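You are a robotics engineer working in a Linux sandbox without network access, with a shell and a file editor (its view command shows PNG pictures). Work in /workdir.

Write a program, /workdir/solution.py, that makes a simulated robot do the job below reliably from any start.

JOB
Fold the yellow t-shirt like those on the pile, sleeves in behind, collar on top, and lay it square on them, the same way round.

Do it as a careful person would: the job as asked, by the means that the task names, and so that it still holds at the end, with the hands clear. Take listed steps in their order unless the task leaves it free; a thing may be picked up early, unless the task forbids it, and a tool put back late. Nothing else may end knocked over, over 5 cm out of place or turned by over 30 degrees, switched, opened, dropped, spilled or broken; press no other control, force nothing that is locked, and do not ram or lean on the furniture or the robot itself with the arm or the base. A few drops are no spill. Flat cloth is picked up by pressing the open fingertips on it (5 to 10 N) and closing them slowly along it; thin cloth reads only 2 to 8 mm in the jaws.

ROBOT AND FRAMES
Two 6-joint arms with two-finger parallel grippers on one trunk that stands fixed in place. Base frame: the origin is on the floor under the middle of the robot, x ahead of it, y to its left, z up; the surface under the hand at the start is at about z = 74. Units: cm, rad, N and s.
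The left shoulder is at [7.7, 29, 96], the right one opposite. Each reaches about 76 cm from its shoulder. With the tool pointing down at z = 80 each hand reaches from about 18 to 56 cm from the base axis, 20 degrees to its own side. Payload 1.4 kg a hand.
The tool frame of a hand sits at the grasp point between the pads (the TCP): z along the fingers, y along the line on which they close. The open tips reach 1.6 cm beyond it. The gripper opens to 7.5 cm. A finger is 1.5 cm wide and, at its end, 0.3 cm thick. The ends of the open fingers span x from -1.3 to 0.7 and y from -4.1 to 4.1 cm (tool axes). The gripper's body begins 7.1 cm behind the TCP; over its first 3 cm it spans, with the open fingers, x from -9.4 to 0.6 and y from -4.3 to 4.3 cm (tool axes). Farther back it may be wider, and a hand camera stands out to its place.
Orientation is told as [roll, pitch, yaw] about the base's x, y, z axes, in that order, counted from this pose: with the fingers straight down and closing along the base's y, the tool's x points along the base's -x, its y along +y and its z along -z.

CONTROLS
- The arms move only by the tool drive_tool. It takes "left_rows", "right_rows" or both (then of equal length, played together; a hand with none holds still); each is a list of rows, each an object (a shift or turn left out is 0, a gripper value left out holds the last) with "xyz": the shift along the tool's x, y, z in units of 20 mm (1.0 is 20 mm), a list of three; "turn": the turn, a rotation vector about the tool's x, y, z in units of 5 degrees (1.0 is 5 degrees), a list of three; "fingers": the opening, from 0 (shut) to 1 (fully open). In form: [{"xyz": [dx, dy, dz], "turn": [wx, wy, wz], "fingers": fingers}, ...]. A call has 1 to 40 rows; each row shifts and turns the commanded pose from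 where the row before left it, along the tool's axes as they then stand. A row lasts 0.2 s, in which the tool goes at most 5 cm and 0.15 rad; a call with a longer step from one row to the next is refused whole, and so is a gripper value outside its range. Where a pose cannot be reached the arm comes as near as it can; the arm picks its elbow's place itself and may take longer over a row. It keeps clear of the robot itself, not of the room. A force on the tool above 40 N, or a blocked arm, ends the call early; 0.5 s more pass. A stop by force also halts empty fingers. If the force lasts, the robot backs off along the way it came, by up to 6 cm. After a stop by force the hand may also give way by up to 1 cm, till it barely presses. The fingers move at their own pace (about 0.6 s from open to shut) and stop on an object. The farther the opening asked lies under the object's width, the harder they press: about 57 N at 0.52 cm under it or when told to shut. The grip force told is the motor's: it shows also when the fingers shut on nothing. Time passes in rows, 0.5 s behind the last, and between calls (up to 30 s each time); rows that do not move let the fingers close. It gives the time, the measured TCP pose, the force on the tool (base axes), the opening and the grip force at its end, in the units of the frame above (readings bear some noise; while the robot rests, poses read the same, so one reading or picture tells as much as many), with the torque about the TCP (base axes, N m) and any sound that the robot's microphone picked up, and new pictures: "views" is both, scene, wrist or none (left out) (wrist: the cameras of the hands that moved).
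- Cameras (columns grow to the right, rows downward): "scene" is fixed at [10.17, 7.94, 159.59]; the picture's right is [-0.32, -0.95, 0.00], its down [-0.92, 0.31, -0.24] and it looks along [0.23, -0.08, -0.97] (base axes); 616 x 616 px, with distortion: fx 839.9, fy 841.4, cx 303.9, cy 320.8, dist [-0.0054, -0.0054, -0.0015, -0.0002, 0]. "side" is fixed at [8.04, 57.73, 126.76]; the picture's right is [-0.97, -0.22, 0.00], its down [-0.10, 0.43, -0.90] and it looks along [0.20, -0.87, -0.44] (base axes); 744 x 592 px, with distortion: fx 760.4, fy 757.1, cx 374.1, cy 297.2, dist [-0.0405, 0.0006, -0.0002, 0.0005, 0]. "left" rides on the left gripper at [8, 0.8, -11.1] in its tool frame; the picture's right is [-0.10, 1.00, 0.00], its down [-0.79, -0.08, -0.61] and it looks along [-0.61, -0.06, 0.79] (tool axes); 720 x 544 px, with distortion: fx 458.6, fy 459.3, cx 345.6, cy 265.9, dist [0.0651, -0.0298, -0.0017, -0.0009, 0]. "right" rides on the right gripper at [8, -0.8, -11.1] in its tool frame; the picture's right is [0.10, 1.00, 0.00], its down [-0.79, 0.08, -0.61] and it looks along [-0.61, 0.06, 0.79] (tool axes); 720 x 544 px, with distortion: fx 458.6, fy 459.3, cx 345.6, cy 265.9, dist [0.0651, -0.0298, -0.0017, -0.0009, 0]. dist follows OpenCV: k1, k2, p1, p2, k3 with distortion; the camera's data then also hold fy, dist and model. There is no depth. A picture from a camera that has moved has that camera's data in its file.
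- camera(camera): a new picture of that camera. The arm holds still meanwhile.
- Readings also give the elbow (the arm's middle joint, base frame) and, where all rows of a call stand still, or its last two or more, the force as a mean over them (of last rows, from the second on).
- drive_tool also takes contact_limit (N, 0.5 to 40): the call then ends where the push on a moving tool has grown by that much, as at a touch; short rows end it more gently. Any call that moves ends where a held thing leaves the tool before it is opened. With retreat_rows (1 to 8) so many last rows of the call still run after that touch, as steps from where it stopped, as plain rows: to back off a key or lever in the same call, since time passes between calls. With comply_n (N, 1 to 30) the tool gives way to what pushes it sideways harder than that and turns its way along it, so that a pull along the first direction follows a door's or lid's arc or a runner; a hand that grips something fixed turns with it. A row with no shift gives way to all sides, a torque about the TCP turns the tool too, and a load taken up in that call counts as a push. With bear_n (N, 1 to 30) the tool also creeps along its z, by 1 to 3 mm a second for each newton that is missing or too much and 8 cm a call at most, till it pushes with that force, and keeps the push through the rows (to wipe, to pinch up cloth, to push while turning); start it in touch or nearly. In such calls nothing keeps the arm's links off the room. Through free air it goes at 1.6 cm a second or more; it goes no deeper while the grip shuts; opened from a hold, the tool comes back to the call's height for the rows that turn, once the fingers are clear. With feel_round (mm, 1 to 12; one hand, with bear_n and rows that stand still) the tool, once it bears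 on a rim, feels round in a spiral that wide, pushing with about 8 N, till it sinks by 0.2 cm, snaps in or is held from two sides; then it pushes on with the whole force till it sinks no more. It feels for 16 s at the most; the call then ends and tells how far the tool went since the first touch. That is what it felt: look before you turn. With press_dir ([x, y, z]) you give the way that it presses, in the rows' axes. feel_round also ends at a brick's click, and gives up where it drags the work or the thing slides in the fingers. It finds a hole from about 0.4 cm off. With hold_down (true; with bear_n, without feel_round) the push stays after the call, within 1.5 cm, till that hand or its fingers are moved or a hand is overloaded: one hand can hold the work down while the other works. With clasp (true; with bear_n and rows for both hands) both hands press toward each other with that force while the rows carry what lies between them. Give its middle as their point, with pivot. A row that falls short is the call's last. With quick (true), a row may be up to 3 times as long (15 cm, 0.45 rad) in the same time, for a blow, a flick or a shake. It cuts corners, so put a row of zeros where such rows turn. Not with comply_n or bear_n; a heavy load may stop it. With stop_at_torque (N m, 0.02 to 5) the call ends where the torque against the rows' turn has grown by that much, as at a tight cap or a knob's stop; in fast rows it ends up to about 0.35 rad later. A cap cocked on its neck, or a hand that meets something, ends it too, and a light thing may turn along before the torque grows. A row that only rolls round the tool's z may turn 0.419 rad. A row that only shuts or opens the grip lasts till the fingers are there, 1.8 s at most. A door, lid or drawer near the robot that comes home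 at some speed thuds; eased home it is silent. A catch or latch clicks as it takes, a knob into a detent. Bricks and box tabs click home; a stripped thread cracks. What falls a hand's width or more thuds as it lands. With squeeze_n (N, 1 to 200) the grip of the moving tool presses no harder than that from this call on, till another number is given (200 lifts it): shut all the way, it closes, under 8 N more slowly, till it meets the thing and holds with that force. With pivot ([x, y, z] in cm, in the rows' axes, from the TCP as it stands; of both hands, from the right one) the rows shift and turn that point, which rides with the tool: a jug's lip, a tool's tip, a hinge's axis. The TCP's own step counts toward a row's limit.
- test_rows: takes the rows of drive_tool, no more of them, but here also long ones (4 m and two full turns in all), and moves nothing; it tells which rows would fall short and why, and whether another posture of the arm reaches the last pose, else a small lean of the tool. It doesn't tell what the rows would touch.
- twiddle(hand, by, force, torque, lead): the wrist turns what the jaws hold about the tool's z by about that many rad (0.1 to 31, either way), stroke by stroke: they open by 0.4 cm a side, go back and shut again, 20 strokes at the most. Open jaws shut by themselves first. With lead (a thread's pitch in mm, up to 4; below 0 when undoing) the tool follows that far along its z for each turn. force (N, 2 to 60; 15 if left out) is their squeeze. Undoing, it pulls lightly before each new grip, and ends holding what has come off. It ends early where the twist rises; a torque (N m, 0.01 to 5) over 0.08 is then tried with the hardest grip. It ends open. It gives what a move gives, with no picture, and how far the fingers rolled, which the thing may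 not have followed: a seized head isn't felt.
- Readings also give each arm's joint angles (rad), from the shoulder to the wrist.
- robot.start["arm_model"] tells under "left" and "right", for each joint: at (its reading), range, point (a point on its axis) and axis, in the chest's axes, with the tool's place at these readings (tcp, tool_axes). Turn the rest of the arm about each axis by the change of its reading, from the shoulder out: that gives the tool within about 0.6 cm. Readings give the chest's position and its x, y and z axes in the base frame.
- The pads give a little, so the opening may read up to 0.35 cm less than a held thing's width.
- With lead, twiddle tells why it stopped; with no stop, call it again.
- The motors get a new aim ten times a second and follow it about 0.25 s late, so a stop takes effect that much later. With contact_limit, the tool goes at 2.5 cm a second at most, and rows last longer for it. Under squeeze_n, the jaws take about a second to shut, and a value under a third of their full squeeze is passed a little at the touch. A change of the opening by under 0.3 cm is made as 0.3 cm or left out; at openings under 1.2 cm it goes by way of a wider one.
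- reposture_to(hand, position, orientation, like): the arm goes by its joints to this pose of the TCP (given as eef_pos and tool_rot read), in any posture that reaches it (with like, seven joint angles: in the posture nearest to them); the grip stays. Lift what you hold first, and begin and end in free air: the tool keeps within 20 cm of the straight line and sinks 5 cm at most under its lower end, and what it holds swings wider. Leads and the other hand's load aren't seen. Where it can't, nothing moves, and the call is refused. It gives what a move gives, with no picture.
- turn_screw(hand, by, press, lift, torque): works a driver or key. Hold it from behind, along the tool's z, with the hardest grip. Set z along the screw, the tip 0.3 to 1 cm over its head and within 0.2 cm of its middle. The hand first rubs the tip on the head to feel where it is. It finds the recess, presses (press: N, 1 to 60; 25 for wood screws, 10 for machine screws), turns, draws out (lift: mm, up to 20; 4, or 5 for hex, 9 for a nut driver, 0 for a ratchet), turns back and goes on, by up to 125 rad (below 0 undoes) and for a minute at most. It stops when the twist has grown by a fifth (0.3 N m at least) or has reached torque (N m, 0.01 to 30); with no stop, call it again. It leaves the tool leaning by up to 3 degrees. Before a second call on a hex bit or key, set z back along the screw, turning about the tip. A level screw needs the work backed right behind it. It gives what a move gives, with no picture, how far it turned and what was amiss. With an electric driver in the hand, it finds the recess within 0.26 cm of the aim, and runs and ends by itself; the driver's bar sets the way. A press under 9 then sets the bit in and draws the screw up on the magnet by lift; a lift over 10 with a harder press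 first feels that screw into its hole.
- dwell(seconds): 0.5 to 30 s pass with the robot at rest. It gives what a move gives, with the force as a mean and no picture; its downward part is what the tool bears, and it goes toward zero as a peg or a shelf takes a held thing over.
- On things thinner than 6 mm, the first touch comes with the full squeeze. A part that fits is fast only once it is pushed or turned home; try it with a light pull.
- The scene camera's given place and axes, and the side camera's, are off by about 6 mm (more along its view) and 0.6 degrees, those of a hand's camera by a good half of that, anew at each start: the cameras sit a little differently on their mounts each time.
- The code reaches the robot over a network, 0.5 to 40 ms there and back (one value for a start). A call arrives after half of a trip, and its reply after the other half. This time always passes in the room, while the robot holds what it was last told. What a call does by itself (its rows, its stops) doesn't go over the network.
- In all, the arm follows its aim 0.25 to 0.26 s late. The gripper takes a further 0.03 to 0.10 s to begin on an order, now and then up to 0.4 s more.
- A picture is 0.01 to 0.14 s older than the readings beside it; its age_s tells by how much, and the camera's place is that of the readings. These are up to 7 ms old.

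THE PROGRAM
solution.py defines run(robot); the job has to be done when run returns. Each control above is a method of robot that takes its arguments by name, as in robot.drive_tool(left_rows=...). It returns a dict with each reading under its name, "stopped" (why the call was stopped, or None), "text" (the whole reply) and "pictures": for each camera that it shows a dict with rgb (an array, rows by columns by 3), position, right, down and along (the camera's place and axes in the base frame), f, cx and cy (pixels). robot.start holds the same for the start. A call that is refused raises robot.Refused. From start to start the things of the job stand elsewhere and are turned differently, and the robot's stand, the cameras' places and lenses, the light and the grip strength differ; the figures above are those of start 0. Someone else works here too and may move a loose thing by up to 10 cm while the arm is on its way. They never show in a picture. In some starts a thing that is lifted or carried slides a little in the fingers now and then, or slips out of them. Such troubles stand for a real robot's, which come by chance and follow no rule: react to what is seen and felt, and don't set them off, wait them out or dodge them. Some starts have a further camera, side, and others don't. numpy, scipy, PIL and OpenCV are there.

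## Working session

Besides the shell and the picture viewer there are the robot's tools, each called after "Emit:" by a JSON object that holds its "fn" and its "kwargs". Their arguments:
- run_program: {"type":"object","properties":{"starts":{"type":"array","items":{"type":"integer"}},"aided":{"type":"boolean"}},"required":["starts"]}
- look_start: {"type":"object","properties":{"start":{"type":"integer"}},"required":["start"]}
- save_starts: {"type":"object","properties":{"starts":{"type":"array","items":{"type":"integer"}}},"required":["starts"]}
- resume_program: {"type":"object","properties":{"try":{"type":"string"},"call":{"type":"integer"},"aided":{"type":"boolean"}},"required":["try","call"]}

Start 0 reads:
time_s: 0.0
left_eef_pos: [30.43, 13.66, 97.3]
left_tool_rot: [-0.013, -0.002, -0.007]
left_wrist_force: [-0.4, 1.3, 0.0]
left_ft_torque: [-0.03, 0.02, 0.0]
left_gripper_width: 7.5
left_grasp_force: 0.1
left_joint angles: [0.511, 0.222, 0.0, 1.606, 1.307, 1.56, 0.504]
left_elbow: [12.8, 26.19, 121.82]
right_eef_pos: [30.97, -12.58, 97.27]
right_tool_rot: [0.009, -0.002, 0.01]
right_wrist_force: [-0.9, -0.1, 0.9]
right_ft_torque: [-0.01, -0.03, -0.01]
right_gripper_width: 7.5
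right_grasp_force: 0.0
right_joint angles: [0.534, 0.258, 0.0, 1.56, 1.316, 1.566, 0.524]
right_elbow: [13.6, -25.49, 121.51]
chest position: [-0.0, 0.01, 95.99]
chest axes: [[1.0, 0.0004, 0.0], [-0.0004, 1.0, 0.0], [0.0, 0.0, 1.0]]
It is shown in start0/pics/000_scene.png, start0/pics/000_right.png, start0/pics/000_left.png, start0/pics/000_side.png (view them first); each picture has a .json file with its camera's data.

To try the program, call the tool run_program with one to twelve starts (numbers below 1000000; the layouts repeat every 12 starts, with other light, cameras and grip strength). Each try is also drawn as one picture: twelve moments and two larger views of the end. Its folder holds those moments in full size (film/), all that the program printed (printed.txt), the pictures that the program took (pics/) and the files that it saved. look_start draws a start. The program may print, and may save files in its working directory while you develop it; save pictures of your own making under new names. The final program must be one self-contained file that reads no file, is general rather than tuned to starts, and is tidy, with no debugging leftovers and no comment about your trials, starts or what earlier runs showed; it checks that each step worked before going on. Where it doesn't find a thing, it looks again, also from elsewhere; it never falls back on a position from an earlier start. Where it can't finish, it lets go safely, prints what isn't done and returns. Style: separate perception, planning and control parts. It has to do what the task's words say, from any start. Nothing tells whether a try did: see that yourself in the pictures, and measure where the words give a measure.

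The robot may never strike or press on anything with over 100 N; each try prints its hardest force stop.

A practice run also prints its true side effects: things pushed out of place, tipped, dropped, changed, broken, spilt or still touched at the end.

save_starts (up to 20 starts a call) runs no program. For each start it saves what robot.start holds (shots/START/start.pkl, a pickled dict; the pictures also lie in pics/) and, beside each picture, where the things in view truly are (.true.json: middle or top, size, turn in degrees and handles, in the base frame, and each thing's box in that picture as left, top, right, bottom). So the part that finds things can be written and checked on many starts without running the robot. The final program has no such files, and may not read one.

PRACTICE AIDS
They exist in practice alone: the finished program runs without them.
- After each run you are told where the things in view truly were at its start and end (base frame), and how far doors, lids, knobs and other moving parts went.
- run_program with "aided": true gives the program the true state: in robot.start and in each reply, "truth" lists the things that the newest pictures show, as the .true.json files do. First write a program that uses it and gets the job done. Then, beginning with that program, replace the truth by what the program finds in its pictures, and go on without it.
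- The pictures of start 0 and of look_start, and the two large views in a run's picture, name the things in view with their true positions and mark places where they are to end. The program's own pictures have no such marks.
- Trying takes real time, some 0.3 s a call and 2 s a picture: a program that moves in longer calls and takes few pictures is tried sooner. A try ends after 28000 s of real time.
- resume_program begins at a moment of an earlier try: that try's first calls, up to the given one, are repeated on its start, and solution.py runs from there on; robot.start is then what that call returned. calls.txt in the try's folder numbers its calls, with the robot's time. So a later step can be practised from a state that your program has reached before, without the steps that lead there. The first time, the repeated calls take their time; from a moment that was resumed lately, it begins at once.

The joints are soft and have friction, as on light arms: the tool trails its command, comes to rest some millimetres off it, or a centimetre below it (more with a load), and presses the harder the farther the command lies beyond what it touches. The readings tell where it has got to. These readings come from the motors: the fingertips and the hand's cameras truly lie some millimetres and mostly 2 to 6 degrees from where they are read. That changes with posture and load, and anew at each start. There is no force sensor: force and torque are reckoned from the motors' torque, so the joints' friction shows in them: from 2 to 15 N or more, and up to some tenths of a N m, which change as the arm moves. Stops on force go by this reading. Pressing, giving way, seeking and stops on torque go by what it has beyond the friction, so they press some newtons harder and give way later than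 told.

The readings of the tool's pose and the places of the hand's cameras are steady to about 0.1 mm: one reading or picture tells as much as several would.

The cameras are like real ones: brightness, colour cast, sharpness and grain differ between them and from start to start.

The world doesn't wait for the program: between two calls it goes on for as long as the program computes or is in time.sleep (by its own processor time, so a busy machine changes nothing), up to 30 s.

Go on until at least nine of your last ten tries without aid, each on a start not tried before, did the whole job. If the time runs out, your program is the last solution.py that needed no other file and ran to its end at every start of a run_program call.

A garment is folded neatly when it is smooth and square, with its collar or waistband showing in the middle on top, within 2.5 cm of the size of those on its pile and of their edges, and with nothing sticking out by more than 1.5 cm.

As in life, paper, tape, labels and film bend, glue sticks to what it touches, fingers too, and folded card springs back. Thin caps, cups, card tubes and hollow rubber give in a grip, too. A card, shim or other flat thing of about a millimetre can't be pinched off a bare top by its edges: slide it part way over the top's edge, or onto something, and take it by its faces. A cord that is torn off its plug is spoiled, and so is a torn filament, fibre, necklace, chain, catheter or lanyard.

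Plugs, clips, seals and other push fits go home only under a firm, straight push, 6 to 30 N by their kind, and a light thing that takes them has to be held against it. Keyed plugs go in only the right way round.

```bash
cd /workdir; ls -laR . | head -50; cat start0/pics/*.json; nproc; free -g; python3 -V; pip list 2>/dev/null
```

```text
.:
total 16
drwxr-xr-x  4 agent agent 4096 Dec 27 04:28 .
drwxr-xr-x 22 root  root  4096 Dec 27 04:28 ..
drwxr-xr-x  2 agent agent 4096 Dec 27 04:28 pics
drwxr-xr-x  3 agent agent 4096 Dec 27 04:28 start0

./pics:
total 8
drwxr-xr-x 2 agent agent 4096 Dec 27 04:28 .
drwxr-xr-x 4 agent agent 4096 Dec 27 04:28 ..

./start0:
total 12
drwxr-xr-x 3 agent agent 4096 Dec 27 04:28 .
drwxr-xr-x 4 agent agent 4096 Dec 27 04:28 ..
drwxr-xr-x 2 agent agent 4096 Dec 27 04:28 pics

./start0/pics:
total 1856
drwxr-xr-x 2 agent agent   4096 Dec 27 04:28 .
drwxr-xr-x 3 agent agent   4096 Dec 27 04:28 ..
-rw-r--r-- 1 agent agent    277 Jan  1  1970 000_left.json
-rw-r--r-- 1 agent agent 466073 Jan  1  1970 000_left.png
-rw-r--r-- 1 agent agent    275 Jan  1  1970 000_right.json
-rw-r--r-- 1 agent agent 464525 Jan  1  1970 000_right.png
-rw-r--r-- 1 agent agent    275 Jan  1  1970 000_scene.json
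-rw-r--r-- 1 agent agent 492120 Jan  1  1970 000_scene.png
-rw-r--r-- 1 agent agent    275 Jan  1  1970 000_side.json
-rw-r--r-- 1 agent agent 443282 Jan  1  1970 000_side.png
{"position": [22.36, 14.53, 108.37], "right": [0.1049, 0.9944, -0.0106], "down": [0.7862, -0.0763, 0.6132], "along": [0.609, -0.0727, -0.7899], "f": 458.6, "cx": 345.6, "cy": 265.9, "fy": 459.3, "dist": [0.0651, -0.0298, -0.0017, -0.0009, 0], "model": "radial", "age_s": 0.036}{"position": [22.98, -13.59, 108.39], "right": [-0.109, 0.994, 0.0085], "down": [0.7848, 0.0808, 0.6145], "along": [0.6102, 0.0736, -0.7889], "f": 458.6, "cx": 345.6, "cy": 265.9, "fy": 459.3, "dist": [0.0651, -0.0298, -0.0017, -0.0009, 0], "model": "radial", "age_s": 0.032}{"position": [10.17, 7.94, 159.59], "right": [-0.3178, -0.9482, 0.0], "down": [-0.9206, 0.3085, -0.2393], "along": [0.2269, -0.076, -0.9709], "f": 839.9, "cx": 303.9, "cy": 320.8, "fy": 841.4, "dist": [-0.0054, -0.0054, -0.0015, -0.0002, 0], "model": "radial", "age_s": 0.08}{"position": [8.04, 57.73, 126.76], "right": [-0.9746, -0.2238, 0.0], "down": [-0.0993, 0.4325, -0.8962], "along": [0.2005, -0.8734, -0.4437], "f": 760.4, "cx": 374.1, "cy": 297.2, "fy": 757.1, "dist": [-0.0405, 0.0006, -0.0002, 0.0005, 0], "model": "radial", "age_s": 0.063}2
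               total        used        free      shared  buff/cache   available
Mem:               3           0           3           0           0           3
Swap:              0           0           0
Python 3.13.15
```

View /workdir/start0/pics/000_scene.png

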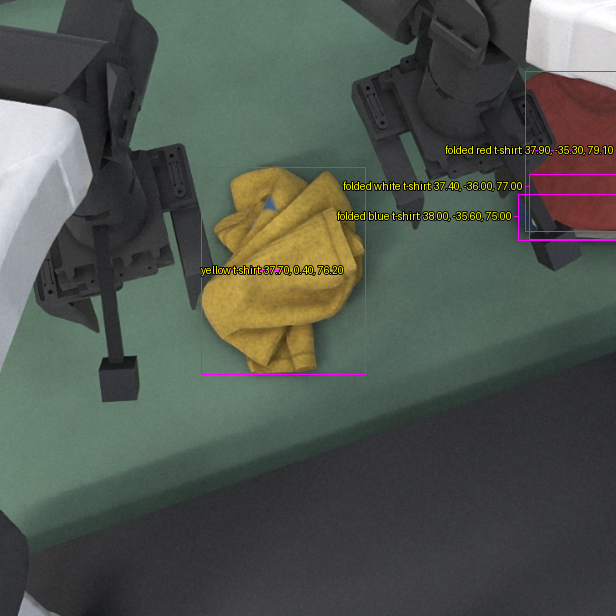

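View /workdir/start0/pics/000_right.png

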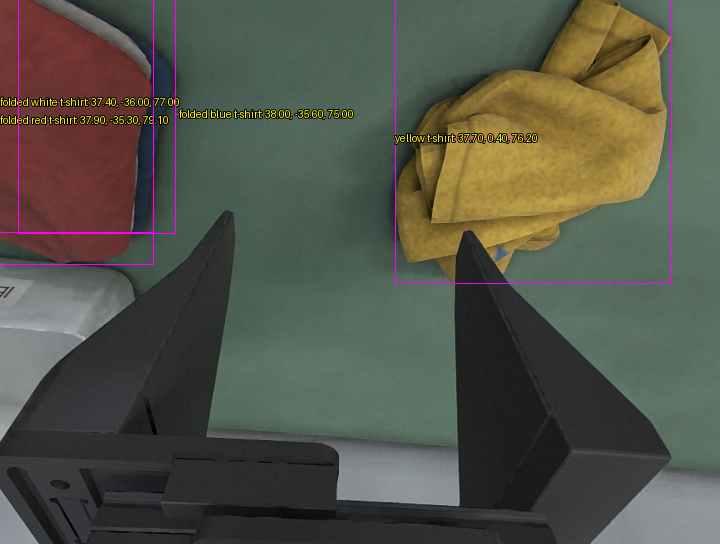

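View /workdir/start0/pics/000_left.png

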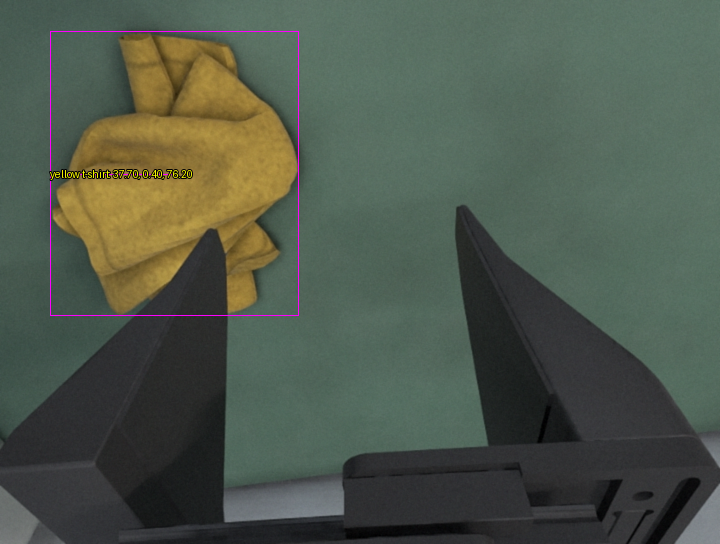

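View /workdir/start0/pics/000_side.png

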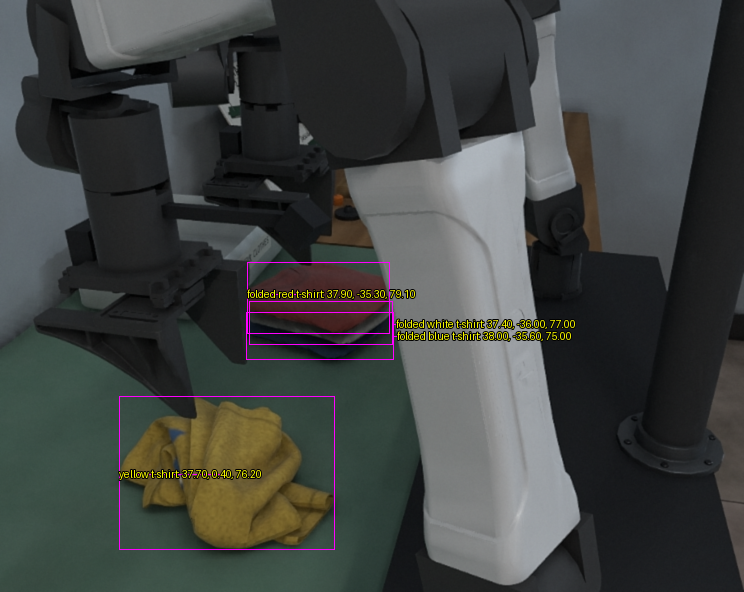

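Emit:
{"fn": "save_starts", "kwargs": {"starts": [0,1,2,3,4,5,6,7,8,9,10,11,12,13,14,15,16,17,18,19]}}

```text
shots/0: start.pkl, pics/000_scene.true.json, pics/000_right.true.json, pics/000_left.true.json, pics/000_side.true.json
shots/1: start.pkl, pics/000_scene.true.json, pics/000_right.true.json, pics/000_left.true.json, pics/000_side.true.json
shots/2: start.pkl, pics/000_scene.true.json, pics/000_right.true.json, pics/000_left.true.json, pics/000_side.true.json
shots/3: start.pkl, pics/000_scene.true.json, pics/000_right.true.json, pics/000_left.true.json, pics/000_side.true.json
shots/4: start.pkl, pics/000_scene.true.json, pics/000_right.true.json, pics/000_left.true.json, pics/000_side.true.json
shots/5: start.pkl, pics/000_scene.true.json, pics/000_right.true.json, pics/000_left.true.json, pics/000_side.true.json
shots/6: start.pkl, pics/000_scene.true.json, pics/000_right.true.json, pics/000_left.true.json, pics/000_side.true.json
shots/7: start.pkl, pics/000_scene.true.json, pics/000_right.true.json, pics/000_left.true.json, pics/000_side.true.json
shots/8: start.pkl, pics/000_scene.true.json, pics/000_right.true.json, pics/000_left.true.json, pics/000_side.true.json
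shots/9: start.pkl, pics/000_scene.true.json, pics/000_right.true.json, pics/000_left.true.json, pics/000_side.true.json
shots/10: start.pkl, pics/000_scene.true.json, pics/000_right.true.json, pics/000_left.true.json, pics/000_side.true.json
shots/11: start.pkl, pics/000_scene.true.json, pics/000_right.true.json, pics/000_left.true.json, pics/000_side.true.json
shots/12: start.pkl, pics/000_scene.true.json, pics/000_right.true.json, pics/000_left.true.json, pics/000_side.true.json
shots/13: start.pkl, pics/000_scene.true.json, pics/000_right.true.json, pics/000_left.true.json, pics/000_side.true.json
shots/14: start.pkl, pics/000_scene.true.json, pics/000_right.true.json, pics/000_left.true.json, pics/000_side.true.json
shots/15: start.pkl, pics/000_scene.true.json, pics/000_right.true.json, pics/000_left.true.json, pics/000_side.true.json
shots/16: start.pkl, pics/000_scene.true.json, pics/000_right.true.json, pics/000_left.true.json, pics/000_side.true.json
shots/17: start.pkl, pics/000_scene.true.json, pics/000_right.true.json, pics/000_left.true.json, pics/000_side.true.json
shots/18: start.pkl, pics/000_scene.true.json, pics/000_right.true.json, pics/000_left.true.json, pics/000_side.true.json
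shots/19: start.pkl, pics/000_scene.true.json, pics/000_right.true.json, pics/000_left.true.json, pics/000_side.true.json
```

```bash
cd /workdir; mkdir -p tools v; cat > tools/sheet.py <<'E'
import sys,cv2,numpy as np
def sheet(ims,cols,w,out,labels=None):
    T=[]
    for i,im in enumerate(ims):
        if isinstance(im,str):
            lab=im; im=cv2.imread(im)
        h=int(round(im.shape[0]*w/im.shape[1]))
        im=cv2.resize(im,(w,h),interpolation=cv2.INTER_AREA)
        if labels: cv2.putText(im,str(labels[i]),(4,16),0,0.5,(255,255,255),1,cv2.LINE_AA)
        T.append(im)
    H=max(t.shape[0] for t in T)
    rows=(len(T)+cols-1)//cols
    S=np.zeros((rows*H,cols*w,3),np.uint8)
    for i,t in enumerate(T):
        S[(i//cols)*H:(i//cols)*H+t.shape[0],(i%cols)*w:(i%cols+1)*w]=t
    cv2.imwrite(out,S)
if __name__=='__main__':
    out,cols,w=sys.argv[1],int(sys.argv[2]),int(sys.argv[3])
    f=sys.argv[4:]
    sheet(f,cols,w,out,[x.replace('/pics','').replace('.png','')[-24:] for x in f])
E
python3 tools/sheet.py v/a.jpg 4 400 $(for i in 0 1 2 3 4 5 6 7 8 9 10 11; do echo shots/$i/pics/000_scene.png; done); ls shots/*/pics/*side.png
```

```text
shots/0/pics/000_side.png
shots/1/pics/000_side.png
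shots/10/pics/000_side.png
shots/11/pics/000_side.png
shots/12/pics/000_side.png
shots/13/pics/000_side.png
shots/14/pics/000_side.png
shots/15/pics/000_side.png
shots/16/pics/000_side.png
shots/17/pics/000_side.png
shots/18/pics/000_side.png
shots/19/pics/000_side.png
shots/2/pics/000_side.png
shots/3/pics/000_side.png
shots/4/pics/000_side.png
shots/5/pics/000_side.png
shots/6/pics/000_side.png
shots/7/pics/000_side.png
shots/8/pics/000_side.png
shots/9/pics/000_side.png
```

View /workdir/v/a.jpg

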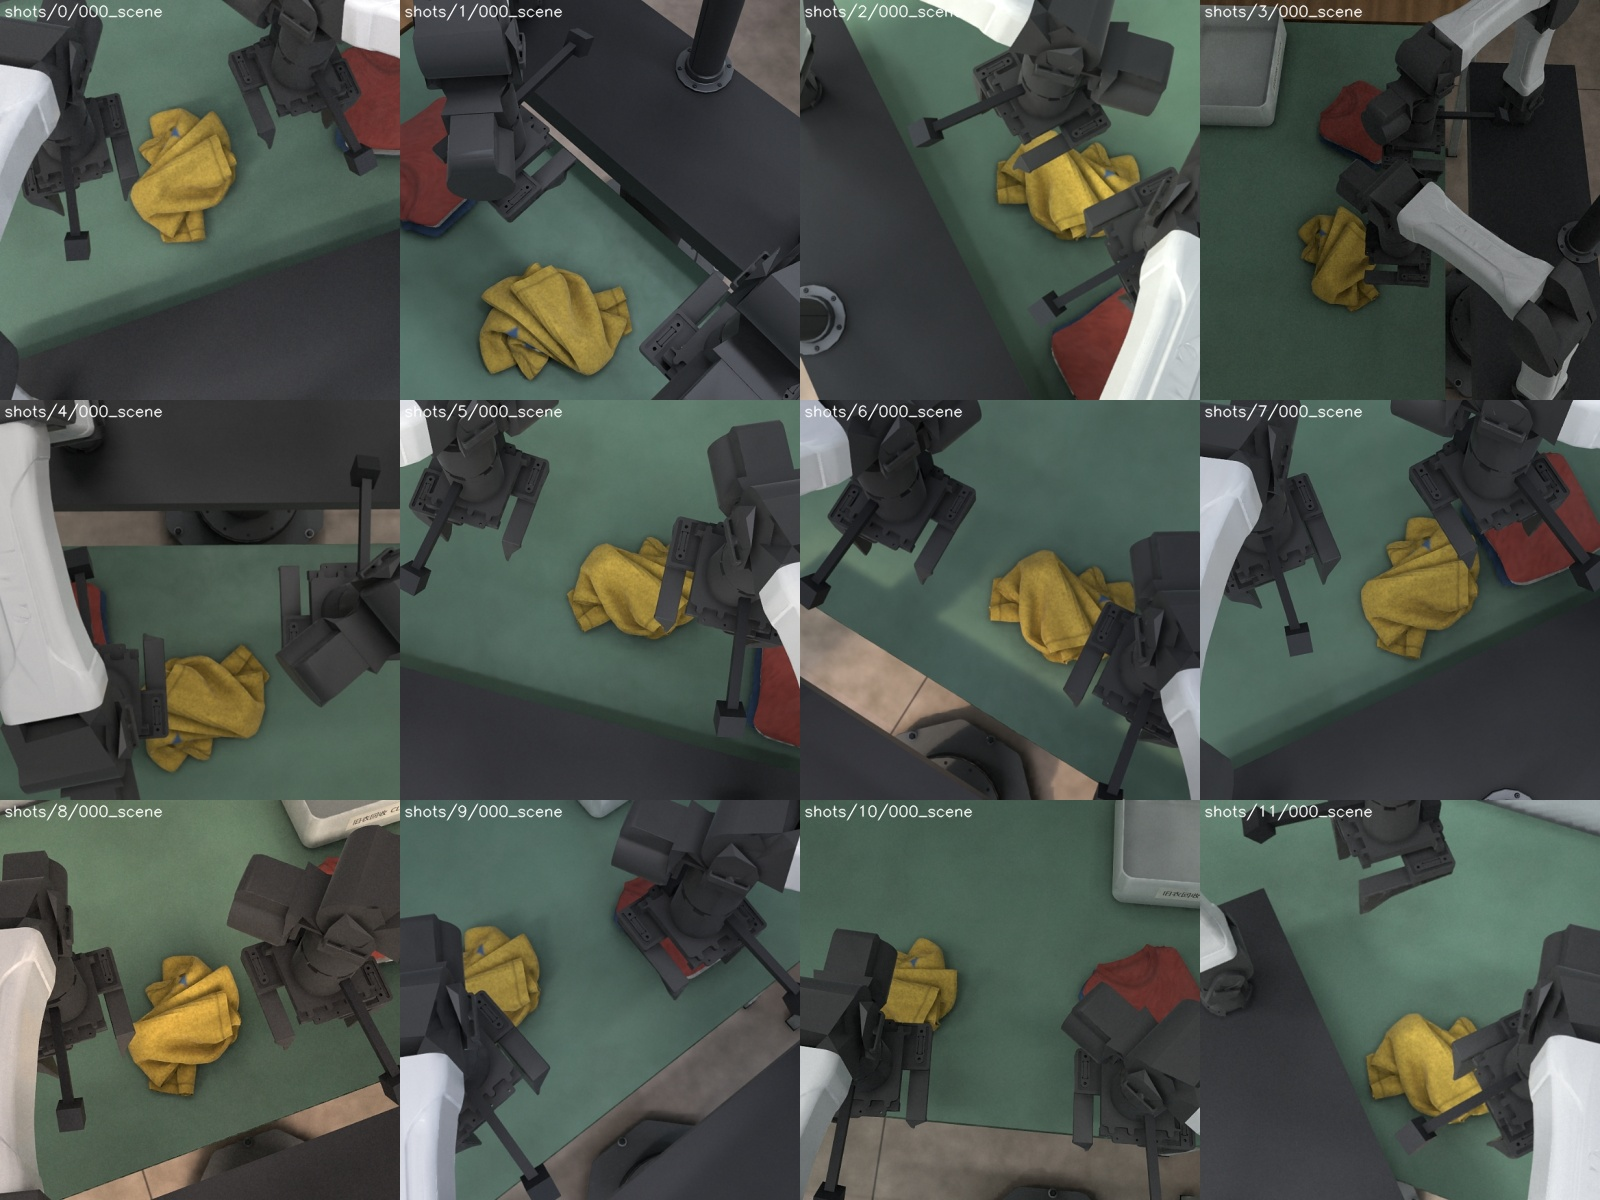

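```bash
cd /workdir; python3 -c "
import pickle,numpy as np,json
np.set_printoptions(precision=2,suppress=True,linewidth=200)
for i in range(20):
    d=pickle.load(open(f'shots/{i}/start.pkl','rb'))
    t=json.load(open(f'shots/{i}/pics/000_scene.true.json'))['things']
    y=t[0]
    print(i,y['centre'],y['own_corners'],y['neck'],y['lies_open'],y['top_z'])
    print('   ',[(q['name'][7:10],q['centre'],q['yaw']) for q in t[1:]], t[1].get('size'))
    for c in ('scene','side'):
        p=d['pictures'][c]; print('    ',c,p['position'],p['along'],p['f'],p['rgb'].shape,end='')
    print()
"
python3 tools/sheet.py v/a.jpg 4 400 $(for i in 0 1 2 3 4 5 6 7 8 9 10 11; do echo shots/$i/pics/000_side.png; done)
```

```text
0 [37.7, 0.4, 76.2] [[34.4, -6.0, 75.7], [33.4, -3.0, 74.1], [39.1, -2.1, 74.1], [28.6, 7.7, 74.1]] [40.2, 3.3, 74.4] 0.23 80.1
    [('red', [37.9, -35.3, 79.1], -109.0), ('whi', [37.4, -36.0, 77.0], -108.0), ('blu', [38.0, -35.6, 75.0], -110.0)] [18.0, 19.9, 2.0]
     scene [ 10.17   7.94 159.59] [ 0.23 -0.08 -0.97] 839.9 (616, 616, 3)     side [  8.04  57.73 126.76] [ 0.2  -0.87 -0.44] 760.4 (592, 744, 3)
1 [38.3, 8.4, 76.2] [[33.2, 3.2, 75.7], [33.1, 6.4, 74.1], [38.9, 5.5, 74.1], [31.7, 18.0, 74.1]] [41.5, 10.4, 74.4] 0.23 80.1
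    [('red', [33.9, -22.0, 79.1], -93.0), ('whi', [33.8, -22.7, 77.0], -92.0), ('blu', [34.3, -22.1, 75.0], -95.0)] [18.0, 19.9, 2.0]
     scene [ 43.4   24.4  156.64] [-0.26 -0.26 -0.93] 839.9 (616, 616, 3)     side [ 47.98 -40.43 126.33] [-0.34  0.79 -0.51] 760.4 (592, 744, 3)
2 [36.7, 1.5, 76.2] [[32.2, -4.2, 75.7], [31.8, -1.0, 74.1], [37.6, -1.3, 74.1], [29.4, 10.5, 74.1]] [39.8, 3.7, 74.4] 0.23 80.1
    [('red', [31.5, -24.2, 79.1], -86.0), ('whi', [31.4, -24.6, 77.0], -85.0), ('blu', [32.0, -24.2, 75.0], -88.0)] [18.0, 19.9, 2.0]
     scene [ 16.11 -10.58 160.22] [ 0.09  0.17 -0.98] 839.9 (616, 616, 3)     side [ 43.36  41.87 140.53] [-0.32 -0.62 -0.71] 760.4 (592, 744, 3)
3 [43.5, 0.5, 76.2] [[36.8, -2.3, 75.7], [38.0, 0.7, 74.1], [43.0, -2.4, 74.1], [41.3, 11.9, 74.1]] [47.3, 1.0, 74.4] 0.23 80.1
    [('red', [40.1, -31.5, 79.1], -122.0), ('whi', [39.2, -32.0, 77.0], -120.0), ('blu', [39.9, -31.6, 75.0], -123.0)] [18.0, 19.9, 2.0]
     scene [ 29.45  38.15 187.54] [ 0.01 -0.4  -0.91] 839.9 (616, 616, 3)     side [ 26.54 -39.34 146.44] [ 0.07  0.63 -0.78] 760.4 (592, 744, 3)
4 [45.9, -14.9, 76.2] [[39.6, -18.5, 75.7], [40.5, -15.4, 74.1], [45.8, -17.8, 74.1], [42.4, -3.8, 74.1]] [49.6, -14.0, 74.4] 0.23 80.1
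    [('red', [36.3, -36.4, 79.1], -85.0), ('whi', [36.2, -36.8, 77.0], -84.0), ('blu', [36.8, -36.3, 75.0], -87.0)] [18.0, 19.9, 2.0]
     scene [ 28.43 -15.75 160.23] [ 0.03  0.01 -1.  ] 839.9 (616, 616, 3)     side [ 75.18 -52.7  176.8 ] [-0.41  0.41 -0.81] 760.4 (592, 744, 3)
5 [38.1, -11.4, 76.2] [[31.6, -14.7, 75.7], [32.6, -11.6, 74.1], [37.8, -14.3, 74.1], [35.1, -0.2, 74.1]] [41.9, -10.6, 74.4] 0.24 80.1
    [('red', [29.7, -39.1, 79.1], -88.0), ('whi', [29.7, -39.6, 77.0], -87.0), ('blu', [30.2, -39.1, 75.0], -90.0)] [18.0, 19.9, 2.0]
     scene [ 15.8   -8.47 159.93] [ 0.2   0.05 -0.98] 839.9 (616, 616, 3)     side [ 46.7  -52.8  134.76] [-0.29  0.71 -0.64] 760.4 (592, 744, 3)
6 [45.7, -0.8, 76.2] [[38.6, -2.6, 75.7], [40.2, 0.2, 74.1], [44.8, -3.5, 74.1], [45.1, 10.9, 74.1]] [49.5, -0.8, 74.4] 0.23 80.1
    [('red', [50.0, -23.7, 79.1], -111.0), ('whi', [49.4, -24.3, 77.0], -110.0), ('blu', [50.0, -24.0, 75.0], -113.0)] [18.0, 19.9, 2.0]
     scene [ 24.93  -1.39 158.63] [ 0.18  0.11 -0.98] 839.9 (616, 616, 3)     side [ 81.95  39.72 175.94] [-0.46 -0.37 -0.81] 760.4 (592, 744, 3)
7 [30.5, -6.0, 76.2] [[24.7, -10.3, 75.7], [25.1, -7.1, 74.1], [30.7, -8.8, 74.1], [25.7, 4.6, 74.1]] [34.1, -4.5, 74.4] 0.23 80.1
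    [('red', [32.5, -25.4, 79.1], -91.0), ('whi', [32.5, -26.1, 77.0], -90.0), ('blu', [33.0, -25.5, 75.0], -93.0)] [18.0, 19.9, 2.0]
     scene [ 12.1    7.59 158.94] [ 0.19 -0.09 -0.98] 839.9 (616, 616, 3)     side [-30.13 -37.19 172.65] [ 0.54  0.39 -0.74] 760.4 (592, 744, 3)
8 [40.1, 8.4, 76.2] [[35.5, 2.8, 75.7], [35.2, 5.9, 74.1], [41.0, 5.6, 74.1], [32.8, 17.4, 74.1]] [43.2, 10.6, 74.4] 0.23 80.1
    [('red', [47.6, -25.7, 79.1], -97.0), ('whi', [47.4, -26.4, 77.0], -96.0), ('blu', [47.9, -25.8, 75.0], -99.0)] [18.0, 19.9, 2.0]
     scene [ 16.75  14.27 157.99] [ 0.28 -0.1  -0.95] 839.9 (616, 616, 3)     side [ 33.32 -42.5  133.85] [-0.05  0.8  -0.6 ] 760.4 (592, 744, 3)
9 [52.8, 6.5, 76.2] [[46.9, 2.3, 75.7], [47.4, 5.4, 74.1], [53.0, 3.6, 74.1], [48.2, 17.1, 74.1]] [56.4, 7.8, 74.4] 0.23 80.1
    [('red', [43.4, -25.6, 79.1], -90.0), ('whi', [43.4, -26.3, 77.0], -89.0), ('blu', [43.9, -25.7, 75.0], -91.0)] [18.0, 19.9, 2.0]
     scene [ 20.86   9.89 159.1 ] [ 0.23 -0.18 -0.96] 839.9 (616, 616, 3)     side [ 78.73 -27.45 140.57] [-0.59  0.37 -0.72] 760.4 (592, 744, 3)
10 [50.9, 33.1, 76.2] [[45.5, 28.3, 75.7], [45.7, 31.5, 74.1], [51.4, 30.3, 74.1], [45.0, 43.2, 74.1]] [54.3, 34.9, 74.4] 0.23 80.1
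    [('red', [51.7, -7.2, 79.1], -61.0), ('whi', [51.8, -8.0, 77.0], -60.0), ('blu', [52.0, -7.1, 75.0], -63.0)] [18.0, 19.9, 2.0]
     scene [ 22.09  14.31 162.03] [ 0.31  0.03 -0.95] 839.9 (616, 616, 3)     side [ 81.7   59.19 132.19] [-0.57 -0.55 -0.61] 751.5 (592, 744, 3)
11 [30.7, 9.6, 76.2] [[27.5, 3.1, 75.7], [26.5, 6.1, 74.1], [32.2, 7.2, 74.1], [21.5, 16.7, 74.1]] [33.2, 12.5, 74.4] 0.24 80.1
    [('red', [59.1, -8.7, 79.1], -27.0), ('whi', [59.3, -8.9, 77.0], -26.0), ('blu', [59.0, -8.1, 75.0], -29.0)] [18.0, 19.9, 2.0]
     scene [ 13.49  -4.17 155.51] [ 0.15  0.31 -0.94] 839.9 (616, 616, 3)     side [  0.46  58.45 132.39] [ 0.45 -0.71 -0.54] 760.4 (592, 744, 3)
12 [37.7, 0.4, 76.2] [[34.4, -6.1, 75.7], [33.4, -3.0, 74.1], [39.1, -2.1, 74.1], [28.6, 7.7, 74.1]] [40.2, 3.3, 74.4] 0.23 80.1
    [('red', [37.9, -35.3, 79.1], -109.0), ('whi', [37.3, -36.0, 77.0], -108.0), ('blu', [38.0, -35.6, 75.0], -111.0)] [18.0, 19.9, 2.0]
     scene [  7.87  14.94 157.69] [ 0.27 -0.25 -0.93] 839.9 (616, 616, 3)     side [ 64.73  -7.46 146.07] [-0.61  0.1  -0.78] 746.1 (592, 744, 3)
13 [38.3, 8.4, 76.2] [[33.2, 3.2, 75.7], [33.1, 6.4, 74.1], [38.9, 5.5, 74.1], [31.7, 18.0, 74.1]] [41.5, 10.4, 74.4] 0.23 80.1
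    [('red', [33.9, -22.0, 79.1], -93.0), ('whi', [33.8, -22.7, 77.0], -92.0), ('blu', [34.3, -22.1, 75.0], -95.0)] [18.0, 19.9, 2.0]
     scene [ 14.35  12.53 158.82] [ 0.22  0.01 -0.98] 839.9 (616, 616, 3)     side [ 69.76  31.82 139.86] [-0.63 -0.36 -0.69] 760.4 (592, 744, 3)
14 [36.7, 1.5, 76.2] [[32.2, -4.2, 75.7], [31.8, -1.0, 74.1], [37.6, -1.3, 74.1], [29.4, 10.5, 74.1]] [39.8, 3.7, 74.4] 0.23 80.1
    [('red', [31.5, -24.2, 79.1], -86.0), ('whi', [31.4, -24.6, 77.0], -85.0), ('blu', [32.0, -24.2, 75.0], -88.0)] [18.0, 19.9, 2.0]
     scene [  3.92 -16.82 156.69] [ 0.32  0.25 -0.92] 839.9 (616, 616, 3)     side [  1.37 -85.24 148.8 ] [ 0.19  0.84 -0.51] 760.4 (592, 744, 3)
15 [43.5, 0.5, 76.2] [[36.8, -2.3, 75.7], [38.0, 0.7, 74.1], [43.0, -2.4, 74.1], [41.3, 11.9, 74.1]] [47.3, 1.0, 74.4] 0.23 80.1
    [('red', [40.1, -31.5, 79.1], -122.0), ('whi', [39.2, -32.0, 77.0], -120.0), ('blu', [39.9, -31.6, 75.0], -123.0)] [18.0, 19.9, 2.0]
     scene [ 13.97 -11.58 156.88] [ 0.3   0.18 -0.94] 839.9 (616, 616, 3)     side [ 73.87 -30.51 134.27] [-0.63  0.4  -0.66] 760.4 (592, 744, 3)
16 [45.9, -14.9, 76.2] [[39.6, -18.5, 75.7], [40.5, -15.4, 74.1], [45.8, -17.8, 74.1], [42.4, -3.8, 74.1]] [49.6, -14.0, 74.4] 0.23 80.1
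    [('red', [36.3, -36.4, 79.1], -85.0), ('whi', [36.2, -36.8, 77.0], -84.0), ('blu', [36.8, -36.3, 75.0], -87.0)] [18.0, 19.9, 2.0]
     scene [ 27.3   -7.82 160.24] [ 0.03 -0.11 -0.99] 839.9 (616, 616, 3)     side [ 56.98 -65.81 176.34] [-0.24  0.54 -0.81] 760.4 (592, 744, 3)
17 [38.1, -11.4, 76.2] [[31.6, -14.7, 75.7], [32.6, -11.6, 74.1], [37.8, -14.3, 74.1], [35.1, -0.2, 74.1]] [41.9, -10.6, 74.4] 0.24 80.1
    [('red', [29.7, -39.1, 79.1], -88.0), ('whi', [29.7, -39.6, 77.0], -87.0), ('blu', [30.2, -39.1, 75.0], -90.0)] [18.0, 19.9, 2.0]
     scene [ 14.96  13.48 156.74] [ 0.19 -0.32 -0.93] 839.9 (616, 616, 3)     side [ 64.49 -22.63 145.24] [-0.56  0.27 -0.78] 760.4 (592, 744, 3)
18 [45.7, -0.8, 76.2] [[38.6, -2.6, 75.7], [40.2, 0.2, 74.1], [44.8, -3.5, 74.1], [45.1, 10.9, 74.1]] [49.5, -0.8, 74.4] 0.23 80.1
    [('red', [50.0, -23.7, 79.1], -111.0), ('whi', [49.4, -24.3, 77.0], -110.0), ('blu', [50.0, -24.0, 75.0], -113.0)] [18.0, 19.9, 2.0]
     scene [ 24.49   6.45 158.77] [ 0.18  0.04 -0.98] 839.9 (616, 616, 3)     side [ 80.52  15.08 140.58] [-0.67 -0.21 -0.71] 760.4 (592, 744, 3)
19 [30.5, -5.9, 76.2] [[24.7, -10.2, 75.7], [25.1, -7.1, 74.1], [30.7, -8.8, 74.1], [25.7, 4.6, 74.1]] [34.1, -4.5, 74.4] 0.23 80.1
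    [('red', [32.6, -25.4, 79.1], -91.0), ('whi', [32.5, -26.1, 77.0], -90.0), ('blu', [33.0, -25.5, 75.0], -93.0)] [18.0, 19.9, 2.0]
     scene [  7.61 -14.92 157.6 ] [ 0.27  0.21 -0.94] 839.9 (616, 616, 3)     side [ 65.63  24.02 132.53] [-0.69 -0.4  -0.61] 760.4 (592, 744, 3)
```

View /workdir/v/a.jpg

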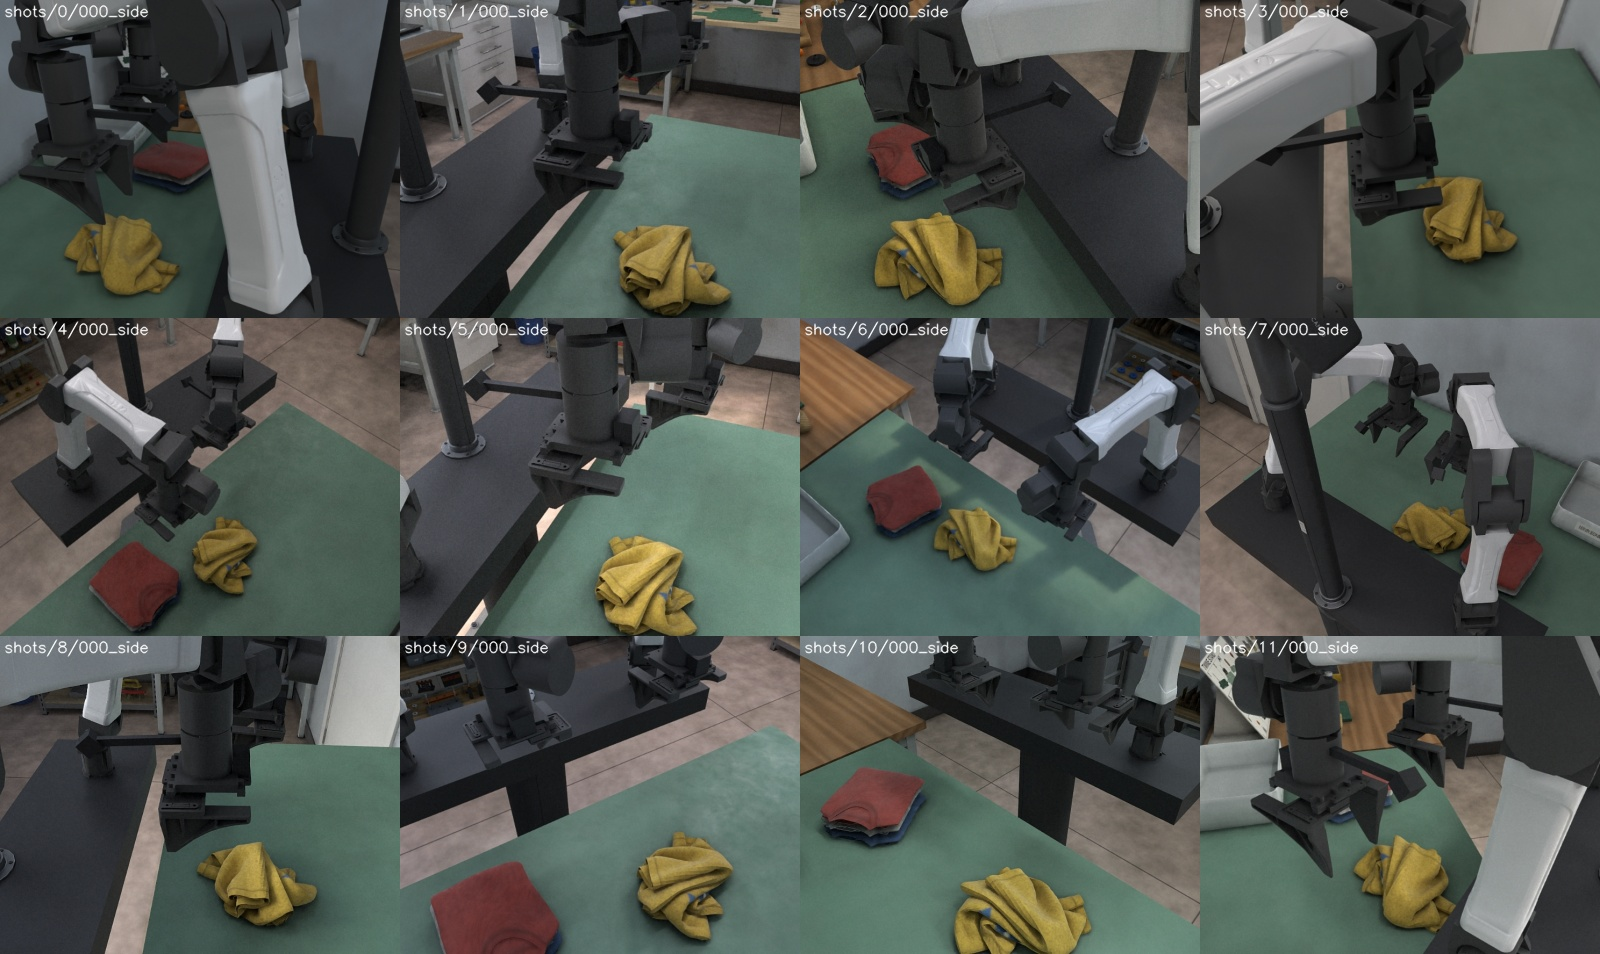

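```bash
cd /workdir; cat > solution.py <<'E'
import os,sys,time
import numpy as np
def run(robot):
    print(os.getcwd(), os.path.exists('/workdir/tools/sheet.py'), os.cpu_count())
    print([k for k in dir(robot) if not k.startswith('_')])
    t=time.time()
    r=robot.drive_tool(left_rows=[{"xyz":[0,1,-0.5]}]*12,right_rows=[{"xyz":[0,-0.5,-0.5]}]*12,views="both")
    print(r['text'],time.time()-t); print([k for k in r]); print(r['pictures'].keys())
    for i in range(3):
        t=time.time()
        r=robot.drive_tool(left_rows=[{"xyz":[0,0,0]}]*2,right_rows=[{"xyz":[0,0,0]}]*2)
        print(r['left_eef_pos'],r['right_eef_pos'],r['time_s'],time.time()-t)
    r=robot.test_rows(left_rows=[{"xyz":[-20,0,0]}])
    print(r)
    t=time.time()
    r=robot.camera(camera="scene"); print(r['text'],time.time()-t,[k for k in r])
    r=robot.drive_tool(right_rows=[{"xyz":[0,-1,0]}]*5,views="wrist")
    print(r['text'])
    print(r['truth'])
E
```

```text
(no output)
```

Emit:
{"fn": "run_program", "kwargs": {"starts": [0], "aided": true}}

```text
start 0: the program ran to its end; ended at 7 s after 7 calls; force stops 0; side effects: none; picture: runs/002_start0/film.png
truly, at the start (base frame, cm): yellow t-shirt middle [37.7, 0.4, 76.2], its own corners (two of the hem, then the upper outer ends) [[34.4, -6.0, 75.7], [33.4, -3.0, 74.1], [39.1, -2.1, 74.1], [28.6, 7.7, 74.1]], the middle of its top edge [40.2, 3.3, 74.4], 23% lying open; folded red t-shirt middle [37.9, -35.3, 79.1], turned -109.0 degrees; folded white t-shirt middle [37.4, -36.0, 77.0], turned -108.0 degrees; folded blue t-shirt middle [38.0, -35.6, 75.0], turned -110.0 degrees
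truly, at the end (base frame, cm): yellow t-shirt middle [37.7, 0.4, 76.2], its own corners (two of the hem, then the upper outer ends) [[34.4, -6.0, 75.7], [33.4, -3.0, 74.1], [39.1, -2.1, 74.1], [28.6, 7.7, 74.1]], the middle of its top edge [40.2, 3.3, 74.4], 23% lying open; folded red t-shirt middle [37.9, -35.3, 79.1], turned -109.0 degrees; folded white t-shirt middle [37.4, -36.0, 77.0], turned -108.0 degrees; folded blue t-shirt middle [38.0, -35.6, 75.0], turned -110.0 degrees
short': 'row 1 (row 1: joint 4 at its end (1 is at the shoulder); short by 38.0 cm and 0.0 rad; no clear posture reaches the last pose from here)', 'truth': [{'name': 'yellow t-shirt', 'centre': [37.7, 0.4, 76.2], 'corners': [[25.7, 1.1, 75.0], [42.0, -7.7, 77.3], [48.2, 3.2, 74.9], [31.7, 9.4, 75.3]], 'top_z': 80.1, 'own_corners': [[34.4, -6.0, 75.7], [33.4, -3.0, 74.1], [39.1, -2.1, 74.1], [28.6, 7.7, 74.1]], 'lies_open': 0.23, 'neck': [40.2, 3.3, 74.4]}, {'name': 'folded red t-shirt', 'centre': [37.9, -35.3, 79.1], 'size': [18.0, 19.9, 2.0], 'yaw': -109.0, 'tilt': 0, 'foot_top_z': [78.1, 80.1]}, {'name': 'folded white t-shirt', 'centre': [37.4, -36.0, 77.0], 'size': [18.0, 19.9, 2.0], 'yaw': -108.0, 'tilt': 0, 'foot_top_z': [75.8, 78.3]}, {'name': 'folded blue t-shirt', 'centre': [38.0, -35.6, 75.0], 'size': [18.0, 19.9, 2.0], 'yaw': -110.0, 'tilt': 0, 'foot_top_z': [73.7, 76.2]}], 'pictures': {}}
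taken 0.7382433414459229 ['stopped', 'text', 'taken', 'truth', 'pictures']
time_s: 6.6
left_eef_pos: [30.73, 26.33, 103.24]
left_tool_rot: [-0.005, -0.009, -0.002]
left_wrist_force: [0.2, -0.3, -0.7]
left_ft_torque: [0.01, -0.09, 0.03]
left_gripper_width: 7.5
left_grasp_force: 0.1
left_joint angles: [0.122, 0.091, 0.0, 1.518, 1.522, 1.566, 0.122]
left_elbow: [10.41, 29.5, 122.29]
right_eef_pos: [31.03, -28.84, 103.17]
right_tool_rot: [0.0, 0.0, -0.009]
right_wrist_force: [2.2, -0.4, 1.0]
right_ft_torque: [0.02, 0.0, -0.01]
right_gripper_width: 7.5
right_grasp_force: 0.0
right_joint angles: [0.038, 0.103, 0.0, 1.51, 1.529, 1.571, 0.047]
right_elbow: [10.71, -29.81, 122.31]
right joints allow a turn about the tool's z of: [2.094, -2.094]
chest position: [-0.0, 0.01, 95.99]
chest axes: [[1.0, 0.0, 0.0], [0.0, 1.0, 0.0], [0.0, 0.0, 1.0]]
[{'name': 'yellow t-shirt', 'centre': [37.7, 0.4, 76.2], 'corners': [[25.7, 1.1, 75.0], [42.0, -7.7, 77.3], [48.2, 3.2, 74.9], [31.7, 9.4, 75.3]], 'top_z': 80.1, 'own_corners': [[34.4, -6.0, 75.7], [33.4, -3.0, 74.1], [39.1, -2.1, 74.1], [28.6, 7.7, 74.1]], 'lies_open': 0.23, 'neck': [40.2, 3.3, 74.4]}, {'name': 'folded red t-shirt', 'centre': [37.9, -35.3, 79.1], 'size': [18.0, 19.9, 2.0], 'yaw': -109.0, 'tilt': 0, 'foot_top_z': [78.1, 80.1]}, {'name': 'folded white t-shirt', 'centre': [37.4, -36.0, 77.0], 'size': [18.0, 19.9, 2.0], 'yaw': -108.0, 'tilt': 0, 'foot_top_z': [75.8, 78.3]}, {'name': 'folded blue t-shirt', 'centre': [38.0, -35.6, 75.0], 'size': [18.0, 19.9, 2.0], 'yaw': -110.0, 'tilt': 0, 'foot_top_z': [73.7, 76.2]}]
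```

```bash
cd /workdir; find runs -type f | head -40; head -c 2500 runs/002_start0/printed.txt; cat runs/002_start0/calls.txt | cut -c1-200; python3 tools/sheet.py v/a.jpg 2 700 runs/002_start0/pics/00[1-9]*.png
```

```text
runs/002_start0/film/01_0s.png
runs/002_start0/film/03_2s.png
runs/002_start0/film/08_5s.png
runs/002_start0/film/05_2s.png
runs/002_start0/film/07_5s.png
runs/002_start0/film/00_0s.png
runs/002_start0/film/02_2s.png
runs/002_start0/film/04_2s.png
runs/002_start0/film/06_5s.png
runs/002_start0/film/10_7s.png
runs/002_start0/film/09_5s.png
runs/002_start0/film/11_7s.png
runs/002_start0/calls.txt
runs/002_start0/solution.py
runs/002_start0/printed.txt
runs/002_start0/pics/001_scene.png
runs/002_start0/pics/001_right.png
runs/002_start0/pics/000_scene.png
runs/002_start0/pics/007_right.json
runs/002_start0/pics/000_left.json
runs/002_start0/pics/006_scene.png
runs/002_start0/pics/001_right.json
runs/002_start0/pics/000_left.png
runs/002_start0/pics/000_scene.json
runs/002_start0/pics/000_right.png
runs/002_start0/pics/001_left.png
runs/002_start0/pics/006_scene.json
runs/002_start0/pics/001_left.json
runs/002_start0/pics/007_right.png
runs/002_start0/pics/000_side.json
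runs/002_start0/pics/001_scene.json
runs/002_start0/pics/000_right.json
runs/002_start0/pics/000_side.png
runs/002_start0/film.png
/workdir/runs/002_start0 True 2
['Refused', 'start']
time_s: 2.0
left_eef_pos: [30.72, 26.3, 103.2]
left_tool_rot: [-0.005, -0.007, 0.005]
left_wrist_force: [0.5, -0.4, -1.6]
left_ft_torque: [0.0, -0.04, 0.02]
left_gripper_width: 7.5
left_grasp_force: 0.1
left_joint angles: [0.124, 0.093, 0.0, 1.52, 1.522, 1.566, 0.127]
left_elbow: [10.41, 29.5, 122.29]
left hand out of reach, approached as far as the arm can: row 7 (row 7: joint 4 at its end (1 is at the shoulder); short by 1.6 cm and 0.0 rad)
right_eef_pos: [31.14, -18.83, 102.95]
right_tool_rot: [0.005, -0.002, 0.002]
right_wrist_force: [0.2, 1.6, -1.0]
right_ft_torque: [0.02, -0.01, -0.02]
right_gripper_width: 7.5
right_grasp_force: 0.0
right_joint angles: [0.36, 0.182, 0.0, 1.428, 1.529, 1.567, 0.358]
right_elbow: [12.29, -27.6, 122.0]
right hand out of reach, approached as far as the arm can: row 7 (row 7: joint 4 at its end (1 is at the shoulder); short by 1.2 cm and 0.0 rad)
left joints allow a turn about the tool's z of: [2.269, -1.92]
right joints allow a turn about the tool's z of: [1.745, -2.443]
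chest position: [-0.0, 0.01, 95.99]
chest axes: [[1.0, 0.0, 0.0], [0.0, 1.0, 0.0], [0.0, 0.0, 1.0]] 2.9238979816436768
['stopped', 'text', 'time_s', 'left_eef_pos', 'left_tool_rot', 'left_wrist_force', 'left_ft_torque', 'left_gripper_width', 'left_grasp_force', 'left_joint angles', 'left_elbow', 'left hand out of reach, approached as far as the arm can', 'right_eef_pos', 'right_tool_rot', 'right_wrist_force', 'right_ft_torque', 'right_gripper_width', 'right_grasp_force', 'right_joint angles', 'right_elbow', 'right hand out of reach, approached as far as the arm can', "left joints allow a turn about the tool's z of", "right joints allow a turn about the tool's z of", 'chest position', 'chest axes', 'truth', 'pictures']
dict_keys(['scene', 'right', 'left'])
[30.72, 26.34, 103.21] [31.12, -18.85, 102.97] 3.0 0.6133997440338135
[30.72, 26.34, 103.22] [31.12, -18.85, 102.97] 4.0 0.5196082592010498
[30.73, 26.33, 103.23] [31.13, -18.85, 102.98] 4.9 0.5853476524353027
{'stopped': None, 'text': 'left hand would fall short: row 1 (row 1: joint 4 at its end (1 is at the shoulder); short by 38.0 cm and 0.0 rad; no clear posture reaches the last pose from here)', 'left hand would fall short': 'row 1 (row 1: joint 4 at its end (1 is at the shoulder); short by 38.0 cm and 0.0 rad; no clear posture reaches the last pose from here)', 'truth': [{'name': 'yellow t-shirt', 'centre': [37.7, 0.4, 76.2], 'corners': [[25.7, 1 2.0 s drive_tool
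2 3.0 s drive_tool
3 4.0 s drive_tool
4 4.9 s drive_tool
5 5.0 s test_rows
6 5.0 s camera
7 6.6 s drive_tool
```

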